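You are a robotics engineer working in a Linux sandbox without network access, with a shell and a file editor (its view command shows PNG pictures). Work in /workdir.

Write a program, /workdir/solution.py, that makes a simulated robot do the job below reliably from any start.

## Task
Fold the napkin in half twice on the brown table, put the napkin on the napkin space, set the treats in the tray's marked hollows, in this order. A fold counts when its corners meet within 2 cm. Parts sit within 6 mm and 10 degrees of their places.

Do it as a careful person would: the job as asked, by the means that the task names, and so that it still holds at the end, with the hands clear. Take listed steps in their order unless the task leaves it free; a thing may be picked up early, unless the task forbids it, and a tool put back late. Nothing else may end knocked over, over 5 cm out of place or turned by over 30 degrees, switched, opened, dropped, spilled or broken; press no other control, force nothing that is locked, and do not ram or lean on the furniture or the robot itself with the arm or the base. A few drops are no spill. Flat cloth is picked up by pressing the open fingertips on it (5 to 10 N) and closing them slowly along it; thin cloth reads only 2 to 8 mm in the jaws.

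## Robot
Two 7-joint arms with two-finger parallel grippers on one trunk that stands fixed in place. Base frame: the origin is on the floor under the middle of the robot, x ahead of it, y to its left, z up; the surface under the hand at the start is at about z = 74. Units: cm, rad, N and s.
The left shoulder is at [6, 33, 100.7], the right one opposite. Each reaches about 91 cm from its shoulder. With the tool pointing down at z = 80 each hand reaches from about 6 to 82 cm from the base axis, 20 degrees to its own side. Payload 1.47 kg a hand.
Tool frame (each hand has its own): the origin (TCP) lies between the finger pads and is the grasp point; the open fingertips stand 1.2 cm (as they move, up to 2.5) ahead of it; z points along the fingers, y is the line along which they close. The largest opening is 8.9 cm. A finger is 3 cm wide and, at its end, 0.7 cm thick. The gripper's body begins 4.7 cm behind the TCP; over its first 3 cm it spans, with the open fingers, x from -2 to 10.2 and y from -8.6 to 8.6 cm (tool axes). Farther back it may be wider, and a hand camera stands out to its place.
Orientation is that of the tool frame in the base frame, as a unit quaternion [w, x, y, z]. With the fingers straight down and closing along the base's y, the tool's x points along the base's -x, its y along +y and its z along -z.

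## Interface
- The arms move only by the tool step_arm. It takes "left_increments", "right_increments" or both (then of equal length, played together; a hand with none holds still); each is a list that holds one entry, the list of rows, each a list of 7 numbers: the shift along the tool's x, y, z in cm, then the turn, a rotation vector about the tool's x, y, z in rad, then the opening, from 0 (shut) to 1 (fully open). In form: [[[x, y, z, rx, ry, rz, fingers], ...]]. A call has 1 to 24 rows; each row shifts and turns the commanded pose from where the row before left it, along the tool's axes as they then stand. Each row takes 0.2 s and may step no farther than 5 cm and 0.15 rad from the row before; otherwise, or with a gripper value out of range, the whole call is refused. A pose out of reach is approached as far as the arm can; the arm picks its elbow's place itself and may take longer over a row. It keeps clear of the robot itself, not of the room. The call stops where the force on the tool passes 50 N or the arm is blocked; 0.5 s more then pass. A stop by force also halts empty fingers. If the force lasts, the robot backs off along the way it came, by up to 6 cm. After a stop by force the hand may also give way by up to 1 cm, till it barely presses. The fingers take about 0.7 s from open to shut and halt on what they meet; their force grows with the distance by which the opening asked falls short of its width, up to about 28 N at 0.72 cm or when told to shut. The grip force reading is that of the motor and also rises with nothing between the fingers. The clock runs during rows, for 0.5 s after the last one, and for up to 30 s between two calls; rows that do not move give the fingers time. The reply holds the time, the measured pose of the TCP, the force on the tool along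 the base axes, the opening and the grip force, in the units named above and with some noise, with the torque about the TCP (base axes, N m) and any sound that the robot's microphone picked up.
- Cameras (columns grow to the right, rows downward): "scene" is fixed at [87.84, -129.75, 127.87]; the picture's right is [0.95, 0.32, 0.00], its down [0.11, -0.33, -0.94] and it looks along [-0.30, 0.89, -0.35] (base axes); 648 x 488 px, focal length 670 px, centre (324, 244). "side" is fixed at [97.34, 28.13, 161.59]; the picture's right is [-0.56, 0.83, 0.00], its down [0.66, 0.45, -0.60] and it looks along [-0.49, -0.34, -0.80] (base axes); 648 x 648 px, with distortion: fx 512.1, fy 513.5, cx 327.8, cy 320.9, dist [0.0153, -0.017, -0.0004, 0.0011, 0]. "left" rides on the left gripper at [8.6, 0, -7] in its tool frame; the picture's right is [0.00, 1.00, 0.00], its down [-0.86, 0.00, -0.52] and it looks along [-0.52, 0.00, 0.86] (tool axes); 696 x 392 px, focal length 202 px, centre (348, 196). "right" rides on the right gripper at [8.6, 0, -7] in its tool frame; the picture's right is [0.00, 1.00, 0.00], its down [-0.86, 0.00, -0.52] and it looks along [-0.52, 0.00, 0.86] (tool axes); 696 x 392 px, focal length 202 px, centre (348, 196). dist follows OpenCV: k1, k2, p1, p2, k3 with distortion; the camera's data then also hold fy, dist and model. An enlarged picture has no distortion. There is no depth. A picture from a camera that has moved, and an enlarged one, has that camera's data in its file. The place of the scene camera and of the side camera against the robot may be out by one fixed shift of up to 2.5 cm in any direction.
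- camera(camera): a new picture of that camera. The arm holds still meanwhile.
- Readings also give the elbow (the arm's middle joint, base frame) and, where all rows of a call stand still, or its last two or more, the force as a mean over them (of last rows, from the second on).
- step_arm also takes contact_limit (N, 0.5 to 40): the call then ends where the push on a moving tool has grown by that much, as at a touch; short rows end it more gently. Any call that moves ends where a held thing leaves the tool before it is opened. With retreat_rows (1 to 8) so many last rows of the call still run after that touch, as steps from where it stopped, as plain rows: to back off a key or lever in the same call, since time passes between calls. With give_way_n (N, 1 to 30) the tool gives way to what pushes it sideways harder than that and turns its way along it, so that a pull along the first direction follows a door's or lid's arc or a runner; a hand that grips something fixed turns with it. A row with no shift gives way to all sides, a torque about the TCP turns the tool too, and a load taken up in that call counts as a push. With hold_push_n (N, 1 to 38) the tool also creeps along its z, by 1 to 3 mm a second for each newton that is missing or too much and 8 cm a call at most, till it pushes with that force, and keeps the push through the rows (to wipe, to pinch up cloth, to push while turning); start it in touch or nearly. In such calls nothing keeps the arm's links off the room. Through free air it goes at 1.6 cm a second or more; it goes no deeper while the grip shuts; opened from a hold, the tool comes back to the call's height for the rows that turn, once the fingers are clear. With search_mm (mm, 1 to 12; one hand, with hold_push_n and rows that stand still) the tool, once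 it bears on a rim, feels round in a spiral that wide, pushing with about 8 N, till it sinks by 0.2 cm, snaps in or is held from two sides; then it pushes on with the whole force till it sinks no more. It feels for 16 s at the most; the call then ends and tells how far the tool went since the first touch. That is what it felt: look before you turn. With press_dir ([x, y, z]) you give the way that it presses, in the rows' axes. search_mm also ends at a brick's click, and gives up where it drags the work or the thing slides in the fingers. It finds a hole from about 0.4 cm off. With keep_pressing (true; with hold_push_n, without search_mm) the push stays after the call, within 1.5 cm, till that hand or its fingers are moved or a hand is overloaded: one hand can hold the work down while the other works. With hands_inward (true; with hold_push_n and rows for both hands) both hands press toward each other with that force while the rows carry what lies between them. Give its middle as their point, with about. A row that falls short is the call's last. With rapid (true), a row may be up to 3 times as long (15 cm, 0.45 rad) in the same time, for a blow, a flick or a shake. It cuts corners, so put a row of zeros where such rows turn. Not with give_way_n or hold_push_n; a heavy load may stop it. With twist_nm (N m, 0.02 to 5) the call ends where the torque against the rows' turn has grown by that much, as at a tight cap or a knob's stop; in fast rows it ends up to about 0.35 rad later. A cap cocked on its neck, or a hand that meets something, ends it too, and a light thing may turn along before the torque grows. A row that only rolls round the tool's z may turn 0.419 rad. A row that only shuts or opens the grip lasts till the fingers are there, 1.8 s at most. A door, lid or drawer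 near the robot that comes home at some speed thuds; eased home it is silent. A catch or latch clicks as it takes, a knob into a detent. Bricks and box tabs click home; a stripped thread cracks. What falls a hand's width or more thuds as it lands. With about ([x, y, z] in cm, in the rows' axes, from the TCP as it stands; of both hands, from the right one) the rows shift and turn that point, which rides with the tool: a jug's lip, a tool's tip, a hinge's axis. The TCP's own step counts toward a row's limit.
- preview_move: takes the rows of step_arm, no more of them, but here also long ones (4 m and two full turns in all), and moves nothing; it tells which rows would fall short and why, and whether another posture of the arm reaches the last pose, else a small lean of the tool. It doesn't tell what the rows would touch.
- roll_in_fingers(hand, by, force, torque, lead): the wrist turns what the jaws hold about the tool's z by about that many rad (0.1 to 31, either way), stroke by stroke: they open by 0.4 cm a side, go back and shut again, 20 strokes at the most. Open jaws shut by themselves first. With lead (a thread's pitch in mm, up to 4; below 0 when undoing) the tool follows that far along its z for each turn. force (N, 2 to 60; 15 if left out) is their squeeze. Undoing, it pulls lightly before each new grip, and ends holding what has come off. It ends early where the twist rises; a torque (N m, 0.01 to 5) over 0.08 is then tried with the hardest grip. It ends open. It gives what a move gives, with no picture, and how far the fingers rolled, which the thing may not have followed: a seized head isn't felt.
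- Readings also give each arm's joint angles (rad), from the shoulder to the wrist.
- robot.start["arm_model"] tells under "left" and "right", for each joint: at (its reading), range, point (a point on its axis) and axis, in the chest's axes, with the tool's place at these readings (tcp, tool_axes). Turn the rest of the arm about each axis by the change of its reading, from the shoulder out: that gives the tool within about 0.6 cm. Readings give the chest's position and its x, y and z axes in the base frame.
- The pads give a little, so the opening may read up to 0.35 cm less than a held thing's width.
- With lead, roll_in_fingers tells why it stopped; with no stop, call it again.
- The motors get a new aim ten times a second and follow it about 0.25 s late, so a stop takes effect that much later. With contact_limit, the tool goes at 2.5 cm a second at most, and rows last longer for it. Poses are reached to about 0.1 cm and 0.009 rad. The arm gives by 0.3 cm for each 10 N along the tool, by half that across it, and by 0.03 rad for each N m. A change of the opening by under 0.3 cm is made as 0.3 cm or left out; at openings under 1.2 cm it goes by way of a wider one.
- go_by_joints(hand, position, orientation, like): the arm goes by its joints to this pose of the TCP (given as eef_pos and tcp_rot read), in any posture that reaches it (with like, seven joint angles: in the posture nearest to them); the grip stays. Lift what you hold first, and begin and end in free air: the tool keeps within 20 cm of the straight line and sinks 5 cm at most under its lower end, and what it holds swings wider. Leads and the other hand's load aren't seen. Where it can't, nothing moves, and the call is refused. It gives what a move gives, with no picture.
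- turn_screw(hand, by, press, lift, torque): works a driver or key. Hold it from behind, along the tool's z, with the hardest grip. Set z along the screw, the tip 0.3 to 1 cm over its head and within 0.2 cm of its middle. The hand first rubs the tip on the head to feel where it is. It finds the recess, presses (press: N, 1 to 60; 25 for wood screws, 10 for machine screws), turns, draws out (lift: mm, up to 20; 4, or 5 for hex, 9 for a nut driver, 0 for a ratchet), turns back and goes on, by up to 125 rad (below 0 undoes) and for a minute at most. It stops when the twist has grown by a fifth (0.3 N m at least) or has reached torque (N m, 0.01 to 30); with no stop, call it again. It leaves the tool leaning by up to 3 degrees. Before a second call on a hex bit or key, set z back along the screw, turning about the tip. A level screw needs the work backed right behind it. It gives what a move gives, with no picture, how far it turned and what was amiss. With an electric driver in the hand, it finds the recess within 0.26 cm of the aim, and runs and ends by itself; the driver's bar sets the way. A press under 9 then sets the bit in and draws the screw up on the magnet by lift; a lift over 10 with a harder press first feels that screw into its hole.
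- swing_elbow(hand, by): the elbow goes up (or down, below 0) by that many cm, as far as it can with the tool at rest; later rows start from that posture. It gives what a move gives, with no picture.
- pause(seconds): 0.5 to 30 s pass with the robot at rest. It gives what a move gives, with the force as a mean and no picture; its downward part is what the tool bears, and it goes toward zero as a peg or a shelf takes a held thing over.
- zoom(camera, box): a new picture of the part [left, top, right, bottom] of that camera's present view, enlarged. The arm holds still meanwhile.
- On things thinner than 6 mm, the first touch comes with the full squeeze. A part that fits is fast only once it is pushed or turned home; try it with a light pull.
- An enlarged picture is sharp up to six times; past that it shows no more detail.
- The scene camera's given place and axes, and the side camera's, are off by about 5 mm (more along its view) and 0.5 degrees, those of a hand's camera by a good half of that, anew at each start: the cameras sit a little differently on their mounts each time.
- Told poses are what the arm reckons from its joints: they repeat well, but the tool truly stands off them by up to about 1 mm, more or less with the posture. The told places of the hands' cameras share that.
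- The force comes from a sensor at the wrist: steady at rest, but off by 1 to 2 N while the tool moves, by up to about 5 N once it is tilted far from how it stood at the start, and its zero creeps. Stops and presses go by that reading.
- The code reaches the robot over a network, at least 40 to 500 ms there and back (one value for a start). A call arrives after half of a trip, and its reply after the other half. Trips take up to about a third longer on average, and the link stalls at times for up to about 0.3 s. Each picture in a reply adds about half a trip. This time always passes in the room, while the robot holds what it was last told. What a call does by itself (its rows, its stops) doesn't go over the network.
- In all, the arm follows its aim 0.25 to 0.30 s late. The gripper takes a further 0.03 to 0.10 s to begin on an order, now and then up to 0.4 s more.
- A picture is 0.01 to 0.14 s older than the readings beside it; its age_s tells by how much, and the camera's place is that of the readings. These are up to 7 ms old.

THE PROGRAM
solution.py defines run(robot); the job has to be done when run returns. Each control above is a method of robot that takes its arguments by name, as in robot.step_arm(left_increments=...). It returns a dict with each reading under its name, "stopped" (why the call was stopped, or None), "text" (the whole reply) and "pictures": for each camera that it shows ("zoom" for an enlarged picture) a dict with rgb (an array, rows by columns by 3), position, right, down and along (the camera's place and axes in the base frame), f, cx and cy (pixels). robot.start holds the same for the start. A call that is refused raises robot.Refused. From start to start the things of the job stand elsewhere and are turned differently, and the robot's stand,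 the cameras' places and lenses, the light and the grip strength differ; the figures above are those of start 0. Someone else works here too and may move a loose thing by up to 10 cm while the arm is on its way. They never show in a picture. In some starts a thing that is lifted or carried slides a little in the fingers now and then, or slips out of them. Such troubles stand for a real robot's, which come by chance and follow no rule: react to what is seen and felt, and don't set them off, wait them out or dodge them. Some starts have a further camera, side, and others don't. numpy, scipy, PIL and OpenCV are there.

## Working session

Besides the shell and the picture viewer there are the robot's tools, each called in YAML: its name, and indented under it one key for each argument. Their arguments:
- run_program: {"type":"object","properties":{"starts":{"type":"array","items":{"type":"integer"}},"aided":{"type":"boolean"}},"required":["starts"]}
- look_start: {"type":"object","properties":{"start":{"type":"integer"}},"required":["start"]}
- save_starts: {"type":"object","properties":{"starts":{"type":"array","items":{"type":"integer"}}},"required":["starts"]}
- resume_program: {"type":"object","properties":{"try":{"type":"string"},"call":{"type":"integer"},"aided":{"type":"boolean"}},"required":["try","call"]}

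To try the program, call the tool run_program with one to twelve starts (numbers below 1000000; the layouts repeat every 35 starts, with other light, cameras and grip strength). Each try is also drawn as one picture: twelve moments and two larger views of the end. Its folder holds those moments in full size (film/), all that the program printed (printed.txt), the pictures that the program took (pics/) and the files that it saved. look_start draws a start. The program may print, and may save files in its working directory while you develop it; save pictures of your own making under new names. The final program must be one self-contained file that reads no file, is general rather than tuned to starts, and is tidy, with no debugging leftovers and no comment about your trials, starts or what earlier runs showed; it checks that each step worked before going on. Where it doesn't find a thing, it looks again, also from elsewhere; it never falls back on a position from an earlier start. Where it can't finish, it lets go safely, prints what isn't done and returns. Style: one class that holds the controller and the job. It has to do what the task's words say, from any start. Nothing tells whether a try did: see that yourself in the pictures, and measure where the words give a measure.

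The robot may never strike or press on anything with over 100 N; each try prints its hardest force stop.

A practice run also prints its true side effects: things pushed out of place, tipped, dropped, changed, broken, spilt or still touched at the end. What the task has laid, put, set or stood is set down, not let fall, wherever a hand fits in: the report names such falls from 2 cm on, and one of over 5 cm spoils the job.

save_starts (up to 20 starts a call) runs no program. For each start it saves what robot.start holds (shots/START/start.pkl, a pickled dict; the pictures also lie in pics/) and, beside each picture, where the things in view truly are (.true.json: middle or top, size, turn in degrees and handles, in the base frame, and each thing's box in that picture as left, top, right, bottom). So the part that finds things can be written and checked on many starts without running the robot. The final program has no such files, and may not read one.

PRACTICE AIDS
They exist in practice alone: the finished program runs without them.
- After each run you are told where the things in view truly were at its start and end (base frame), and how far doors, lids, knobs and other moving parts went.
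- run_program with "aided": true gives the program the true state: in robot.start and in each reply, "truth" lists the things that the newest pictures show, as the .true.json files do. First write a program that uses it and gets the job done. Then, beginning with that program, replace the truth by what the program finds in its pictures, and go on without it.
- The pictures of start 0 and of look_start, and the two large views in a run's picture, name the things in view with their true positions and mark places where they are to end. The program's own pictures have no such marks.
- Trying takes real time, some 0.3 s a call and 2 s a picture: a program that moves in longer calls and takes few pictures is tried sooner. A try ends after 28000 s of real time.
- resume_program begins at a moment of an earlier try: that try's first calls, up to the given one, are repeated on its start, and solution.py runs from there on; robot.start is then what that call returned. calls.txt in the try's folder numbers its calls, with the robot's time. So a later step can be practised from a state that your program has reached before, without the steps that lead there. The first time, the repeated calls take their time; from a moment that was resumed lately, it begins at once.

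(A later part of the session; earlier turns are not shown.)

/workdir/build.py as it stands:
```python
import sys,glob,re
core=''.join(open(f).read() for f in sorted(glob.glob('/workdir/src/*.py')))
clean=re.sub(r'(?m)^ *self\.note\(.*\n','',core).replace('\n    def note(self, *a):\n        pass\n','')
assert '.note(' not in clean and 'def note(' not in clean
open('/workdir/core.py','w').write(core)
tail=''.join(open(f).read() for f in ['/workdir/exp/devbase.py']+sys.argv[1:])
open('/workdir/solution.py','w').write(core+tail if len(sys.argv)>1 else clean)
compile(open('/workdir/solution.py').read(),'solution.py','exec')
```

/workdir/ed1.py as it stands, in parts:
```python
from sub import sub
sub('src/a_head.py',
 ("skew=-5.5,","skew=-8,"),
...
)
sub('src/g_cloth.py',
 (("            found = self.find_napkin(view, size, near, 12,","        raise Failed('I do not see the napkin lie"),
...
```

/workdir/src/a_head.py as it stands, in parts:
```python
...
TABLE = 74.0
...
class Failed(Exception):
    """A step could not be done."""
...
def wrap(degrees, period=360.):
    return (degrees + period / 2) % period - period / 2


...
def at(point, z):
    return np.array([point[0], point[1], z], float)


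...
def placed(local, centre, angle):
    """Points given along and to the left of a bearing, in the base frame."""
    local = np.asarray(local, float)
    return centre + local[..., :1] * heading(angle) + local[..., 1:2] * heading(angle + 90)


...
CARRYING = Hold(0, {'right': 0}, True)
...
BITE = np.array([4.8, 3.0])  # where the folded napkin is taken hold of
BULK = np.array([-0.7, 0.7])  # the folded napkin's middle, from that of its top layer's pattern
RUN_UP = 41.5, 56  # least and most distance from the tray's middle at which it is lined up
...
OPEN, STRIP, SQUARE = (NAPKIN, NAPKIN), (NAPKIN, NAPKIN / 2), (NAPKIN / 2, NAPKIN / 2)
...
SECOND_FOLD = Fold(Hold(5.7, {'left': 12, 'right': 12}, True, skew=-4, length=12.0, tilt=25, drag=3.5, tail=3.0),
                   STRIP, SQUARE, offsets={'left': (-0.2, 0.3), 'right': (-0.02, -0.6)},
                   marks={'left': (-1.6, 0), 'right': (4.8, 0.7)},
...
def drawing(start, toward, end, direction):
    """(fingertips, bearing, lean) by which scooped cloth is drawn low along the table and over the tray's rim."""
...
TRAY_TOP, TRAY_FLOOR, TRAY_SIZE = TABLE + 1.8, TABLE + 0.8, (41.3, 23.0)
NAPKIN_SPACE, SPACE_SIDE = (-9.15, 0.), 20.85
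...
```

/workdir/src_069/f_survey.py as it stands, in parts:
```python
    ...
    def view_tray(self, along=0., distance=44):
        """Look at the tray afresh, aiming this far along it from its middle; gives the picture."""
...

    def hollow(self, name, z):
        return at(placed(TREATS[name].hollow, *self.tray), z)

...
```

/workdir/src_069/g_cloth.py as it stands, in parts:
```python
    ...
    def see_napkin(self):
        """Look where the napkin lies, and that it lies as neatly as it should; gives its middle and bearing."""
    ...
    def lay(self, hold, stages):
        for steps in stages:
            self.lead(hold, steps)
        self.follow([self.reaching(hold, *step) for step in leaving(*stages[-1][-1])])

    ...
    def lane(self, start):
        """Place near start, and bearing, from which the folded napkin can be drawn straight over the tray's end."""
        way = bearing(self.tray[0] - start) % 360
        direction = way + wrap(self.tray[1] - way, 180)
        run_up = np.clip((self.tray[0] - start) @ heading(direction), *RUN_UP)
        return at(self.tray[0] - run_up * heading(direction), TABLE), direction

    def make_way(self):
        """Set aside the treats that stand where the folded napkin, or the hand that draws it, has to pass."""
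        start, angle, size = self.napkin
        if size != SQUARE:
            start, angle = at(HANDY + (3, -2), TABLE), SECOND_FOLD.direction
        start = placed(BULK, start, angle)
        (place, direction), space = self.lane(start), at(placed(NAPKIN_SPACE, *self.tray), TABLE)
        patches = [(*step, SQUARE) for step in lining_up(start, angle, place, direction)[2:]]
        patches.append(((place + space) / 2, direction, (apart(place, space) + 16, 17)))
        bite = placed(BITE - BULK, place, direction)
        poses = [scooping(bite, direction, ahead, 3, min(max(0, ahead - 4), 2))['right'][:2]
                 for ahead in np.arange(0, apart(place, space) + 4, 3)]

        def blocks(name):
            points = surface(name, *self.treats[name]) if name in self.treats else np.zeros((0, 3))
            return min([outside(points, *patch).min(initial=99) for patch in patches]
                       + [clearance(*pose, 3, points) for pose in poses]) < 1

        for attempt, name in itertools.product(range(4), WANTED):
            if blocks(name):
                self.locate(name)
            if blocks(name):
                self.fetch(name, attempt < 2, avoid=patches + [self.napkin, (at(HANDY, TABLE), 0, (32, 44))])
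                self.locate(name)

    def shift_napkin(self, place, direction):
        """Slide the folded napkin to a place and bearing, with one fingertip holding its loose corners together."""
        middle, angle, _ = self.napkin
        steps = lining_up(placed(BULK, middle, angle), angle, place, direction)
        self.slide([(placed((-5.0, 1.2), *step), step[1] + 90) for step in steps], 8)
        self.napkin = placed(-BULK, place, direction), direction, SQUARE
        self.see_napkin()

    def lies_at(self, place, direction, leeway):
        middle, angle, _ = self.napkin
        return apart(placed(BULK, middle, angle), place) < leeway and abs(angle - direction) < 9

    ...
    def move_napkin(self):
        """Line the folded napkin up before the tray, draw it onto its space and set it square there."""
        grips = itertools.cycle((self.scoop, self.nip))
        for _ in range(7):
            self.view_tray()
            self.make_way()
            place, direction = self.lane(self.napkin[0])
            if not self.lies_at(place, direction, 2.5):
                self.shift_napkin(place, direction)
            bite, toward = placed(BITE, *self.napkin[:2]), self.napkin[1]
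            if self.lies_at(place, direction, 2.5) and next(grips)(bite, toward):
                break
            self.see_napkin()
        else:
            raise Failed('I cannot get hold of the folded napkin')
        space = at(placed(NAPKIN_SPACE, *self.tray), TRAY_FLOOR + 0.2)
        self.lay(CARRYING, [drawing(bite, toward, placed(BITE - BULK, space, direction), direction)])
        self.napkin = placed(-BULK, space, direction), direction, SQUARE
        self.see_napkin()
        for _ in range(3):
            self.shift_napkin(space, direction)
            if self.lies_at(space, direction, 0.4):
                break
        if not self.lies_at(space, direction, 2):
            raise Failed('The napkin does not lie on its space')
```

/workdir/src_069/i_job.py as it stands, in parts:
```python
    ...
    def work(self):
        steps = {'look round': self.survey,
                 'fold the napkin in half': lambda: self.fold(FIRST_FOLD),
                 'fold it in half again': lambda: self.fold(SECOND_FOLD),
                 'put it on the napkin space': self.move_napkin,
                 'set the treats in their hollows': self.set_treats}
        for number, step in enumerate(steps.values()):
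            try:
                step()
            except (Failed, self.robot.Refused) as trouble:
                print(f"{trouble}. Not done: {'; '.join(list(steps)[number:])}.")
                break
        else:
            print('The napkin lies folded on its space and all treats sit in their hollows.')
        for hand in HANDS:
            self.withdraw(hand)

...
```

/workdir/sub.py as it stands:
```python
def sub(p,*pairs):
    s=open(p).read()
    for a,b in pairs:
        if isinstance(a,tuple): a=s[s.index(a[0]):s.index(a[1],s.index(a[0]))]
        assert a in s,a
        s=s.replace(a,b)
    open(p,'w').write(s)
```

```bash
cd /workdir && python - <<'E'
from sub import sub
sub('src/a_head.py',
("offsets={'left': (-0.2, 0.3), 'right': (-0.02, -0.6)}","offsets={'left': (-0.12, 0.3), 'right': (0.04, -0.6)}"),
("BULK = np.array([-0.7, 0.7])","BULK = np.array([-0.8, 1.0])"))
sub('src/g_cloth.py',
('''        """Line the folded napkin up before the tray, draw it onto its space and set it square there."""''',
'''        """Line the folded napkin up before the tray and draw it onto its space."""'''),
('''        space = at(placed(NAPKIN_SPACE, *self.tray), TRAY_FLOOR + 0.2)
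        self.lay(CARRYING, [drawing(bite, toward, placed(BITE - BULK, space, direction), direction)])
        self.napkin = placed(-BULK, space, direction), direction, SQUARE
        self.see_napkin()
        for _ in range(3):
            self.shift_napkin(space, direction)
            if self.lies_at(space, direction, 0.4):
                break
        if not self.lies_at(space, direction, 2):
            raise Failed('The napkin does not lie on its space')
''','''        middle = placed(-BULK, self.space(), direction)
        self.lay(CARRYING, [drawing(bite, toward, placed(BITE, middle, direction), direction)])
        self.napkin = middle, direction, SQUARE
        self.see_napkin()

    def square_napkin(self):
        """Set the napkin square in the middle of its space, wherever the tray stands by now."""
        self.view_tray()
        for _ in range(3):
            direction = self.napkin[1] + wrap(self.tray[1] - self.napkin[1], 180)
            self.shift_napkin(self.space(), direction)
            self.view_tray()
            if self.lies_at(self.space(), direction, 0.4):
                return
        if not self.lies_at(self.space(), direction, 2):
            raise Failed('The napkin does not lie on its space')
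'''),
("(place, direction), space = self.lane(start), at(placed(NAPKIN_SPACE, *self.tray), TABLE)","(place, direction), space = self.lane(start), at(self.space(), TABLE)"))
sub('src/f_survey.py',
('''    def hollow(self, name, z):''','''    def space(self):
        return at(placed(NAPKIN_SPACE, *self.tray), TRAY_FLOOR + 0.2)

    def hollow(self, name, z):'''))
sub('src/i_job.py',
("""                 'put it on the napkin space': self.move_napkin,
""","""                 'put it on the napkin space': self.move_napkin,
                 'set it square there': self.square_napkin,
"""))
E
python build.py; cat src/b_motion.py; sed -n 60,140p src/e_thing_vision.py
```

```text
class TreatTrayJob:
    def __init__(self, robot):
        self.robot = robot
        self.now = robot.start
        self.chest = np.array(robot.start['chest position'], float)
        self.opening = {h: min(FULL_OPENING, robot.start[h + '_grip_width']) for h in HANDS}
        self.mount = {h: np.zeros(6) for h in HANDS}
        self.tray = None  # middle, bearing
        self.napkin = None  # middle, bearing, size; its creases lie ahead and to the right
        self.bounds = None  # lowest and highest corner of the area that is known to be table
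        self.treats, self.seated = {}, set()

    # ---------------------------------------------------------------- arms

    def call(self, control, **arguments):
        reply = getattr(self.robot, control)(**arguments)
        if 'left_eef_pos' in reply:
            self.now = reply
        return reply

    def pose(self, hand):
        w, x, y, z = self.now[hand + '_tcp_rot']
        return np.array(self.now[hand + '_eef_pos'], float), Rotation.from_quat([x, y, z, w]).as_matrix()

    def width(self, hand):
        return self.now[hand + '_grip_width']

    def shoulder(self, hand):
        return self.chest + self.robot.start['arm_model'][hand]['point'][0]

    def outward(self, hand, point):
        return bearing(point - self.shoulder(hand))

    def spare_reach(self, hand, position, axes):
        """Length left in the arm at this pose, below zero when it is out of reach."""
        span = position - 24.7 * axes[:, 2] - self.shoulder(hand)
        along = span @ axes[:, 2]
        return 64.9 - np.hypot(along, np.sqrt(span @ span - along ** 2) - 7.6)

    def strain(self, hand, position, axes):
        """By how much a pose is too far from the shoulder, or too near to it or to the rest of the robot."""
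        wrist, spare = position - 24.7 * axes[:, 2], self.spare_reach(hand, position, axes)
        other = apart(wrist, self.shoulder(HANDS[hand == 'left']))
        return max(1 - spare, (spare - 42) / 2, (22 - other) / 4,
                   (self.chest[0] + 17 - wrist[0]) / 4 * (abs(wrist[1]) < 33), 0)

    def posture(self, hand, position, axes):
        """Joint angles for a pose, with the elbow up and the wrist far from its limits."""
        model = self.robot.start['arm_model'][hand]
        points, directions = np.array(model['point']) + self.chest, np.array(model['axis'], float)
        low, high = np.array(model['range']).T
        angles = REST_POSTURE.copy()
        for step in range(80):
            rotation, shift, joints = np.eye(3), np.zeros(3), []
            for point, axis, change in zip(points, directions, angles - model['at']):
                joints.append((rotation @ point + shift, rotation @ axis))
                local = turn(axis, np.degrees(change))
                shift, rotation = shift + rotation @ (point - local @ point), rotation @ local
            tcp = rotation @ (self.chest + model['tcp']) + shift
            twist = Rotation.from_matrix(axes @ np.array(model['tool_axes']) @ rotation.T).as_rotvec()
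            error = np.r_[(position - tcp) / 30, twist]
            if step >= 40 and np.linalg.norm(error) < 2e-3:
                break
            jacobian = np.array([np.r_[np.cross(a, tcp - p) / 30, a] for p, a in joints]).T
            inverse = jacobian.T @ np.linalg.inv(jacobian @ jacobian.T + 1e-3 * np.eye(6))
            change = inverse @ error
            if step < 40:
                change += 0.3 * (np.eye(7) - inverse @ jacobian) @ (REST_POSTURE - angles)
            angles = np.clip(angles + change / max(1, np.abs(change).max() / 0.4), low + 0.08, high - 0.08)
        return angles

    def follow(self, waypoints, step=4.0, **options):
        """Move through waypoints {hand: (position, axes, opening or None)}; True if the last was reached."""
        last = {h: self.pose(h) for h in waypoints[0]}
        rows = {h: [] for h in last}
        for waypoint in waypoints:
            twists = {h: Rotation.from_matrix(last[h][1].T @ waypoint[h][1]).as_rotvec() for h in last}
            count = int(np.ceil(max(max(np.linalg.norm(waypoint[h][0] - last[h][0]) / step,
                                        np.linalg.norm(twists[h]) / 0.14, 0.5) for h in last)))
            for hand, (position, axes, opening) in waypoint.items():
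                if opening is not None:
                    self.opening[hand] = opening
                shift, frame = (position - last[hand][0]) / count, last[hand][1]
                for _ in range(count):
                    row = np.r_[frame.T @ shift, twists[hand] / count, self.opening[hand] / FULL_OPENING]
                    rows[hand].append(row.tolist())
                    frame = frame @ Rotation.from_rotvec(twists[hand] / count).as_matrix()
                last[hand] = position, axes
        for first in range(0, len(rows[hand]), 24):
            increments = {h + '_increments': [rows[h][first:first + 24]] for h in rows}
            if self.call('step_arm', **increments, **options)['stopped']:
                return False
        return all(self.is_at(h, *last[h]) for h in last)

    def is_at(self, hand, position, axes):
        here, frame = self.pose(hand)
        return np.linalg.norm(here - position) < 0.6 and Rotation.from_matrix(frame.T @ axes).magnitude() < 0.05

    def move(self, hand, position, axes=None, opening=None, **options):
        axes = self.pose(hand)[1] if axes is None else axes
        return self.follow([{hand: (position, axes, opening)}], **options)

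    def set_opening(self, hand, openings):
        position, axes = self.pose(hand)
        self.follow([{hand: (position, axes, opening)} for opening in openings])

    def aloft(self, hand, position, axes):
        """A place above all things on the table, over this one or as near to that as the arm reaches."""
        high = at(position, max(position[2], TABLE + 20))
        return high - 1.2 * max(0, 1 - self.spare_reach(hand, high, axes)) * heading(self.outward(hand, high))

    def travel(self, hand, position, axes, opening=None):
        """Bring an empty hand to a pose in free air, in a good posture."""
        if self.pose(hand)[0][2] < TABLE + 19:
            self.move(hand, self.aloft(hand, *self.pose(hand)))
        high = self.aloft(hand, position, axes)
        x, y, z, w = Rotation.from_matrix(axes).as_quat().tolist()
        try:
            self.call('go_by_joints', hand=hand, position=high.tolist(), orientation=[w, x, y, z],
                      like=self.posture(hand, high, axes).tolist())
        except self.robot.Refused:
            self.move(hand, high, axes)
        if opening is None and self.is_at(hand, position, axes):
            return True
        return self.follow([{hand: (high, axes, opening)}, {hand: (position, axes, None)}])

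    def park(self, hand):
        side = 1 if hand == 'left' else -1
        self.travel(hand, self.shoulder(hand) + [36, 14 * side, 10], pointing_down(20 * side), FULL_OPENING)

        treat = TREATS[name]
        if name == 'pie':
            star = [centre + 0.8 * heading(angle + a) for a in range(0, 360, 72)]
            filling = [centre + 1.6 * heading(angle + a) for a in range(36, 360, 72)]
            light, dark = np.median(self.sample(picture, np.array([star, filling]))[..., 1], axis=1)
            return dark < 0.62 * light
        if name == FALLEN:
            spots = placed([[(x, y) for y in (-1, 0, 1)] for x in (4.85, 0)], centre, angle)
            cap, body = redness(self.sample(picture, spots))
            return np.median(cap) > 0.3 and np.median(body) < 0.12
        around = placed(np.multiply.outer((1.2, 1.45), treat.outline[:, :2]), centre, angle)
        red, green, _ = self.sample(picture, around).T
        if np.mean(green > 1.1 * red) > 0.08 and name in ('apple', 'milk'):  # a square of the plaid
            return False
        if name == 'milk':
            red, green, blue = self.sample(picture, placed(ring(2.2)[None], centre - 5.2 * UP, 0))[0].T
            if np.mean((blue > 0.55 * red) & (green > 0.7 * red) & (green > 70)) < 0.4:
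                return False
        inside = placed(np.multiply.outer((0.35, 0.55, 0.75), treat.outline[:, :2]), centre, angle)
        red, green, blue = self.sample(picture, inside).T
        if name == 'orange' and np.nanpercentile(red, 10) < 0.55 * np.nanpercentile(red, 85):
            return False
        tint, glare = (green - blue) / np.maximum(red - blue, 1), red > 225
        coloured = np.where(glare, red > 1.3 * blue, (red > 1.6 * blue) & (red > 1.33 * green))
        return np.mean(coloured & (treat.tint[0] < tint) & (tint < treat.tint[1] * np.where(glare, 1.2, 1))) > 0.55

    def find_treat(self, picture, name, near, radius, floor=TABLE, allowed=lambda place: True):
        """(centre, bearing) of a treat that stands on the given floor near a place, or None."""
        treat, fits = TREATS[name], []
        near = at(near, floor + treat.level)
        for feature in treat.features:
            found = self.candidates(picture, treat.outline, feature, near, radius, treat.turns)
            for score, centre, angle in [one for one in found if one[0] > treat.least and allowed(one[1])][:6]:
                if self.looks_like(picture, name, centre, angle):
                    share, centre, angle = self.snap(picture, treat.outline, feature, centre, angle, treat.bulge)
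                    if share > 0.65 and (radius < 5 or score + share > treat.least + 0.9):
                        fits.append((score + share, centre, angle))
        return max(fits, key=lambda fit: fit[0])[1:] if fits else None

    def refit(self, picture, name, centre, angle):
        """Fits (share seen, centre, bearing) of a treat's outline from where it is thought to be, the best first."""
        treat = TREATS[name]
        return sorted((self.snap(picture, treat.outline, feature, centre, angle, treat.bulge)
                       for feature in treat.features), key=lambda fit: -fit[0])

    def still_at(self, picture, name, centre, angle, least, leeway):
        return any(share > least and apart(place, centre) < leeway
                   for share, place, _ in self.refit(picture, name, centre, angle))

    def stem_evidence(self, picture, name, centre):
        """For each of DIRECTIONS, how much the picture speaks for or against the fruit's stem lying that way."""
        centre = self.refit(picture, name, centre, 0)[0][1]
        sight = picture['position'] - centre
        scale = picture['f'] / np.linalg.norm(sight)
        red = np.log(ndimage.gaussian_filter(picture['rgb'][..., 0] + 20., 0.04 * scale))
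        dark = ndimage.maximum_filter(ndimage.black_tophat(red, int(0.8 * scale)), int(0.3 * scale) | 1)
        dark = ndimage.gaussian_filter(np.minimum(dark, 0.4), 0.12 * scale)
        seen = self.sample(dict(picture, rgb=dark), (centre + STEMS[name] * DIRECTIONS)[None])[0]
        facing = np.clip(3 * DIRECTIONS @ sight / np.linalg.norm(sight), 0, 1)
        return facing * np.nan_to_num(seen - 0.15)

    def on_tray(self, point):
        return outside(point, *self.tray, TRAY_SIZE) < 0

    def on_bare_table(self, point):
        return not self.on_tray(point) and outside(point, *self.napkin) > 1

    def note_treats(self, picture, near):
        """Enter the treats that a wide view shows on the bare table; gives their names."""
        found = {name: self.find_treat(picture, name, near, 45, allowed=self.on_bare_table)
                 for name in WANTED if name not in self.seated}
        found = {name: place for name, place in found.items() if place}
        self.treats.update(found)
        return set(found)
```

```bash
cd /workdir && cat src/h_treats.py
```

```text
    # ------------------------------------------------------ finding a treat

    def refresh(self, names):
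        """Look again where these treats stand, from further places while some are not seen; gives those."""
        known = [self.treats[name][0] for name in names if name in self.treats]
        unseen = {name for name in names if name not in self.treats or not self.on_tray(self.treats[name][0])}
        for spot in [np.mean(known, axis=0) if known else (68, -22), (70, -38), (68, -6)]:
            if unseen:
                unseen -= self.note_treats(self.look('right', at(spot, TABLE), 30, 46), spot)
        return unseen

    def hunt(self, name, spot):
        """Enter where a wide view of a spot shows the treat, on the table or astray on the tray."""
        view = self.look('right', at(spot, TABLE), 30, 48)
        self.find_tray(view, self.tray[0], 12)
        found = (self.find_treat(view, name, spot, 45, allowed=self.on_bare_table)
                 or self.find_treat(view, name, spot, 30, TRAY_TOP, self.on_tray))
        if found:
            self.treats[name] = found
        return bool(found)

    def sight(self, name):
        """Enter a treat's exact place, as seen from straight above; False if it is not near where it was."""
        for _ in range(3):
            near = self.treats[name][0]
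            floor = self.floor_under(name, near)
            views = (self.look('right', at(near, floor + TREATS[name].level), 14, 28, 0, slant) for slant in (0, -22))
            found = next(filter(None, (self.find_treat(view, name, near, 13, floor) for view in views)), None)
            if not found:
                break
            self.treats[name] = found
            if apart(found[0], near) < 2.5 and floor == self.floor_under(name, found[0]):
                return True
        return False

    def locate(self, name):
        """The middle of a treat, hunted for if it is not where it was last seen."""
        spots = [(70, -30), (66, 0), (62, -55), self.tray[0], (48, 25)]
        if name in self.treats:
            if self.sight(name):
                return self.treats[name][0]
            if name == 'milk':
                self.raise_bottle()
            spots.insert(0, self.treats[name][0])
        if not any(self.hunt(name, spot) and self.sight(name) for spot in spots):
            raise Failed(f'I cannot find the {name}')
        return self.treats[name][0]

    def floor_under(self, name, point):
        if not self.on_tray(point):
            return TABLE
        in_space = (point - self.tray[0]) @ heading(self.tray[1]) < 1.3
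        return TRAY_FLOOR + 0.5 if in_space or apart(point, self.hollow(name, 0)) < 1.3 else TRAY_TOP

    def find_stem(self, name, unseen):
        """Which way a fruit's stem points; if it shows from no side, the direction given for that."""
        centre, evidence = self.treats[name][0], 0
        for swing, slant in (0, 0), (0, -35), (0, 35), (90, 0):
            view = self.look('right', centre, 5, 24, swing, slant)
            evidence = evidence + self.stem_evidence(view, name, centre)
            stem = DIRECTIONS[evidence.argmax()]
            self.note('stem', name, slant, evidence.max(), tilt(stem), bearing(stem))
            if tilt(stem) < ASKEW and evidence.max() > 0.1:
                break
        return stem if evidence.max() > 0.1 else unseen

    def sits(self, view, name, leeway):
        """Whether a picture of the tray shows the treat in its hollow."""
        hollow = self.hollow(name, TRAY_FLOOR + TREATS[name].level)
        if name == 'orange' and self.still_at(view, name, hollow, 0, 0.6, leeway):  # glare may wash its colour out
            return True
        found = self.find_treat(view, name, hollow, 3, TRAY_FLOOR)
        self.note('sits', name, found and (found[0] - hollow, wrap(found[1] - self.tray[1] - 90, 180)))
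        return bool(found) and apart(found[0], hollow) < leeway

    def inspect(self, newest):
        """Look that the newest treat sits in its hollow and the others are still in theirs; if in doubt, again."""
        view = self.view_tray(10, 36)
        self.seated.add(newest)
        leeways = {name: 0.46 if name == newest else 0.6 for name in self.seated}
        for name in [name for name in leeways if not self.sits(view, name, leeways[name])]:
            for swing, slant in (30, 0), (0, -22):
                view = self.look('right', self.hollow(name, TRAY_FLOOR + TREATS[name].level), 20, 34, swing, slant)
                self.find_tray(view, self.tray[0], 12)
                if self.sits(view, name, leeways[name]):
                    break
            else:
                self.seated.remove(name)

    # ----------------------------------------------------- handling a treat

    def best_hold(self, hand, name, centre, floor, axis, leans, rolls=(0,)):
        """The (merit, side, lean, roll) that is within reach and keeps the hand farthest from the other treats."""
        out, obstacles = self.outward(hand, centre), self.obstacles(name)
        swings = [wrap(axis + k - out) for k in (0, 180)] if name in LONG else range(-120, 121, 10)
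        options = []
        for swing, lean, roll in itertools.product(swings, leans, rolls):
            position, axes = holding(name, centre, floor, out + swing, lean, roll)
            strain = max(self.strain(hand, position + z * UP, axes) for z in (0, 8)) + max(abs(swing) - 155, 0)
            room = clearance(position, axes, TREATS[name].width + 2, obstacles)
            merit = min(room, 2.5) - 3 * strain - abs(swing) / 200 - abs(lean - 14) / 30 - abs(roll) / 20
            options.append((merit, out + swing, lean, roll))
        return max(options)

    def plan_pick(self, hand, name):
        centre, angle = self.treats[name]
        leans = range(2, 33 if apart(centre, self.shoulder(hand)) < EASY_REACH else 57, 6)
        rolls = range(-24, 25, 8) if name in LONG else (0,)
        return self.best_hold(hand, name, centre, self.floor_under(name, centre), angle, leans, rolls)

    def holds(self, hand, name):
        treat = TREATS[name]
        return treat.squeeze + 0.12 < self.width(hand) < treat.width + 0.6 and self.now[hand + '_finger_force'] > 1.5

    def grip(self, hand, name, position, axes):
        """Lower the open hand round a treat and shut it; if that fails, lift it clear again."""
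        treat = TREATS[name]
        self.move(hand, position, step=0.5, contact_limit=8)
        if self.is_at(hand, position, axes):
            self.set_opening(hand, [*np.arange(treat.squeeze, treat.width + 1.15, 0.4)[::-1], treat.squeeze])
            if self.holds(hand, name):
                return True
        self.let_go(hand, treat.width + 2.2)
        return False

    def let_go(self, hand, opening):
        position, axes = self.pose(hand)
        self.set_opening(hand, [*np.linspace(self.width(hand), opening, 5)[1:], opening])
        self.follow([{hand: (position + z * UP, axes, None)} for z in (1, 3, 11)], step=3)

    def pick(self, hand, name, wary):
        """Take a treat, if wary only after a last look that it is still there; True if it is held."""
        treat, (centre, angle) = TREATS[name], self.treats[name]
        position, axes = holding(name, centre, self.floor_under(name, centre), *self.plan_pick(hand, name)[1:])
        if not self.travel(hand, position + (treat.height - treat.grip + 3) * UP, axes, treat.width + 2.2):
            return False
        if wary and not self.still_at(self.shoot(hand, centre, 8), name, centre, angle, 0.5, 0.7):
            return False
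        return self.grip(hand, name, position, axes)

    def lowest_route(self, hand, name, start, end):
        """Path for a held treat's underside that bends round the others and keeps as low as it can."""
        others, share = self.obstacles(name), np.linspace(0, 1, 13)[:, None]
        spare = 2.3 if name == 'milk' else 1.5  # a bottle that slides in the fingers must not trip
        lowest = TABLE + (spare if len(self.treats) >= len(WANTED) else 6)
        span, shoulder, routes = 8.5 if name in LONG else 6.5, self.shoulder(hand), []
        for bend in 0, -4, 4, -8, 8, -12, 12:
            path = start + share * (end - start) + bend * np.sin(np.pi * share) * heading(bearing(end - start) + 90)
            gaps = np.linalg.norm(others[:, None, :2] - path[None, 2:-2, :2], axis=2)
            over = (others[:, 2:] + np.select([gaps < span, gaps < 12], [1.2, -4], -99)).max(0, initial=lowest)
            raised = np.minimum(outside(path, *self.tray, TRAY_SIZE), outside(path, *self.napkin)) < span
            levels = np.maximum(np.pad(over, 2, mode='edge'), raised * (TRAY_TOP + spare))
            path[:, 2] = ndimage.maximum_filter1d(levels, 3)
            far = max(apart(point, shoulder) for point in path) - apart(start, shoulder)
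            if bend == 0 or (far < 2 and path[:, 0].min() > end[0] - 2):
                routes.append((levels.max() + 0.1 * abs(bend), path))
        return min(routes, key=lambda route: route[0])[1]

    def carry(self, hand, name, target, floor):
        """Carry the held treat low, to above the pose in which it would stand on the floor."""
        start, axes = self.pose(hand)
        path = self.lowest_route(hand, name, start, target[0]) + (target[0][2] - floor) * UP
        swings = [wrap(bearing(a[:, 0]) - self.outward(hand, p)) for p, a in ((start, axes), target)]
        route = [(start + 0.7 * UP, axes), (path[0], axes)] if start[2] < path[0, 2] - 0.7 else []
        for point, swing in zip(path[1:], np.linspace(*swings, len(path))[1:]):
            side = self.outward(hand, point) + swing
            route.append((point, leaning(side + 180, lean_of(axes)) @ pointing_down(side)))
        self.follow([{hand: (*pose, None)} for pose in route], step=1.2 if name == 'milk' else 2.5)

    def put_down(self, hand, name, position, axes):
        """Set the held treat down with the hand in this pose."""
        self.carry(hand, name, (position, axes), self.floor_under(name, position))
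        self.move(hand, position - 0.3 * UP, axes, step=0.3, contact_limit=4)
        self.let_go(hand, TREATS[name].width + 1.8)

    def free_shift(self, hand, name, position, axes, avoid):
        """The shift that takes a treat, held in this pose, to a free place on the table near the right arm."""
        treat, centre, things = TREATS[name], self.treats[name][0], self.things(name)
        needed, down = 3 + np.abs(treat.outline[:, :2]).max(), (TABLE - self.floor_under(name, centre)) * UP

        def cost(shift):
            room = np.linalg.norm((things - centre - shift)[:, :2], axis=1).min() * self.on_bare_table(centre + shift)
            room = min([room] + [outside(centre + shift, *patch) - 1.5 for patch in avoid])
            crowding = max(0, needed - room, 1.5 - clearance(position + shift, axes, treat.width + 2, things),
                           *(self.bounds[0] + 6 - (centre + shift)[:2]), *((centre + shift)[:2] - self.bounds[1]))
            far = max(apart(centre + shift, self.shoulder('right')), 58) + np.linalg.norm(shift) / 3
            return far + 5 * (crowding + self.strain(hand, position + shift, axes))

        return min((length * heading(way) + down for length in range(1, 30, 3) for way in range(0, 360, 10)), key=cost)

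    def fetch(self, name, wary, turned=0., avoid=()):
        """Bring a treat nearer and turn it by so many degrees, with the hand that reaches it best."""
        centre, angle = self.treats[name]
        hand = min(HANDS, key=lambda one: max(apart(centre, self.shoulder(one)), 70) + (one == 'left'))
        if hand == 'left':
            self.park('right')
        if self.pick(hand, name, wary):
            (position, axes), spin = self.pose(hand), turn(UP, turned)
            position, axes = centre + spin @ (position - centre), spin @ axes
            shift = self.free_shift(hand, name, position, axes, avoid)
            self.note('fetch', hand, centre, shift, lean_of(axes), turned)
            self.put_down(hand, name, position + shift, axes)
            self.treats[name] = centre + shift, angle + turned
        if hand == 'left':
            self.park('left')

    def plan_pitch(self, name, stem):
        """(tilt that is left, first pose, last pose) of the best way to pitch a treat's stem or neck upward."""
        centre, wide = self.treats[name][0], TREATS[name].width + 2.2
        centre = at(centre, self.floor_under(name, centre) + TREATS[name].width / 2)
        things = self.obstacles(name) if self.on_tray(centre) else self.things(name)
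        out = self.outward('right', centre)
        swings = wrap(bearing(stem) - out + np.array([0, 180])) if name == FALLEN else np.arange(-120, 121, 10)

        def poses(side, height):
            for lean in range(-40, 66, 5):
                axes = leaning(side + 180, lean) @ pointing_down(side)
                position = centre + height * UP - 1.3 * axes[:, 2]
                lowest = position[2] + min((axes @ corner)[2] for corner in ((10.5, 0, -4.7), (-4.5, 0, -7.7)))
                if (lowest > TABLE + 2 and not self.strain('right', position + 5 * UP, axes)
                        and clearance(position, axes, wide, things) > 0.7):
                    yield position, axes

        options = [(tilt(last[1] @ first[1].T @ stem), first, last) for side in out + swings[np.abs(swings) < 150]
                   for first, last in itertools.product(poses(side, 0), poses(side, 2.95 if name == FALLEN else 0))]
        return min(options, key=lambda one: one[0] + sum(tilt(-axes[:, 2]) for _, axes in one[1:]) / 20, default=(180,))

    def turn_upright(self, name, stem):
        """Take a treat that lies askew, pitch it up and set it down; it is first moved if there is no room."""
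        (centre, angle), wide = self.treats[name], TREATS[name].width + 2.2
        left, *poses = self.plan_pitch(name, stem)
        self.note('upright', left, [(bearing(axes[:, 0]), lean_of(axes)) for _, axes in poses])
        if name == FALLEN and left > 3:
            self.fetch(name, True, wrap(self.outward('right', centre) + 90 - angle, 180))
        elif left > max(tilt(stem) - 35, 15) and not self.on_tray(centre):
            self.fetch(name, True)
        elif poses and self.travel('right', poses[0][0] + 5 * UP, poses[0][1], wide):
            if self.grip('right', name, *poses[0]):
                rise = 2.5 if name == FALLEN else 1.2
                self.follow([{'right': (position + rise * UP, axes, None)} for position, axes in poses], step=0.5)
                self.move('right', poses[1][0] - 0.9 * UP, poses[1][1], step=0.15, contact_limit=3)
                self.let_go('right', wide)

    def raise_bottle(self):
        """Stand the milk up again if it has fallen over."""
        self.treats[FALLEN] = self.treats.pop('milk')
        for attempt in range(6):
            spot = self.treats[FALLEN][0]
            if not (self.sight(FALLEN) or not attempt and self.hunt(FALLEN, spot) and self.sight(FALLEN)):
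                break
            self.turn_upright(FALLEN, heading(self.treats[FALLEN][1]))
        self.treats['milk'] = at(self.treats.pop(FALLEN)[0], TABLE + TREATS['milk'].level), 0.

    def seat(self, name):
        """Carry the held treat to its hollow and set it down there; False if it is lost on the way."""
        origin = self.pose('right')
        floor, lean = TRAY_TOP if name == 'carrot' else TRAY_FLOOR, lean_of(origin[1])
        for _ in range(5):
            hollow = self.hollow(name, 0)
            side = self.best_hold('right', name, hollow, floor, self.tray[1] + 90, (lean,))[1]
            self.carry('right', name, holding(name, hollow, floor, side, lean), floor)
            for rise in 0, 7, 14:
                if rise:
                    self.rise(['right'], 7)
                if not self.holds('right', name):
                    self.treats[name] = at(self.pose('right')[0], TABLE + TREATS[name].level), 0.
                    return False
                if self.find_tray(self.shoot('right', at(hollow, TRAY_TOP), 18 + rise), self.tray[0], 12):
                    break
            if apart(hollow, self.hollow(name, 0)) < 1:
                break
        if name == 'carrot':
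            side += wrap(self.tray[1] + 90 - side, 180)
        position, axes = holding(name, self.hollow(name, 0), floor, side, lean)
        heights = self.pose('right')[0][2], position[2] + 2.4
        self.follow([{'right': (at(position, z), axes, None)} for z in heights], step=2)
        self.move('right', position - 0.3 * UP, axes, step=0.15, contact_limit=4)
        high = self.pose('right')[0][2] - position[2]
        self.note('down', name, high, self.width('right'))
        if high > 1.6 and not self.now['stopped'] and self.holds('right', name):
            self.put_down('right', name, *origin)
            return False
        if 0.75 < high < 1.6 and name in ('pie', 'milk') and self.holds('right', name):
            still = [[[0, 0, 0, 0, 0, 0, self.opening['right'] / FULL_OPENING]] * 3]
            self.call('step_arm', right_increments=still, hold_push_n=5, search_mm=5, press_dir=(-axes[2]).tolist())
            self.note('search', self.pose('right')[0] - position)
        self.treats[name] = self.hollow(name, TRAY_FLOOR + TREATS[name].level), self.tray[1] + 90
        self.let_go('right', TREATS[name].width + 1.8)
        return True

    def set_treat(self, name, attempt):
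        """One try at a treat: it is fetched if it lies far off, turned up if askew, and else taken to its hollow."""
        wary, mind_stem = attempt % 3 < 2, name in STEMS and attempt < 8
        if apart(self.locate(name), self.shoulder('right')) > EASY_REACH:
            self.fetch(name, wary)
        elif mind_stem and tilt(stem := self.find_stem(name, heading(0) if attempt else UP)) > ASKEW:
            self.turn_upright(name, stem)
        elif self.pick('right', name, wary) and self.seat(name):
            self.inspect(name)
            if mind_stem and name in self.seated and tilt(self.find_stem(name, UP)) > ASKEW:
                self.seated.remove(name)

    def set_treats(self):
        tries = dict.fromkeys(WANTED, 0)
        while waiting := [name for name in WANTED if name not in self.seated and tries[name] < 11]:
            unseen = self.refresh(waiting)
            ease = {name: 1.5 if name in unseen else min(self.plan_pick('right', name)[0], 0.8) for name in waiting}
            name = max(waiting, key=lambda one: ease[one] - tries[one] / 2)
            try:
                self.set_treat(name, tries[name])
            except Failed as trouble:
                print(f'{trouble}.')
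                tries[name] += 3
            tries[name] += 1
        if missing := [name for name in WANTED if name not in self.seated]:
            raise Failed(f"I cannot seat the {', the '.join(missing)}")
```

```bash
cd /workdir && python build.py && python -m pyflakes solution.py 2>/dev/null; python -c "import solution" && awk 'length>120' solution.py | wc -l && grep -c note solution.py; grep -n "note" solution.py | head; cp solution.py cand_077.py; rm -rf src_077; cp -r src src_077
```

```text
0
4
690:    def note_treats(self, picture, near):
731:        self.note_treats(right_view, (x + 10, y))
769:                    self.note_treats(view, found[0])
1044:                unseen -= self.note_treats(self.look('right', at(spot, TABLE), 30, 46), spot)
```

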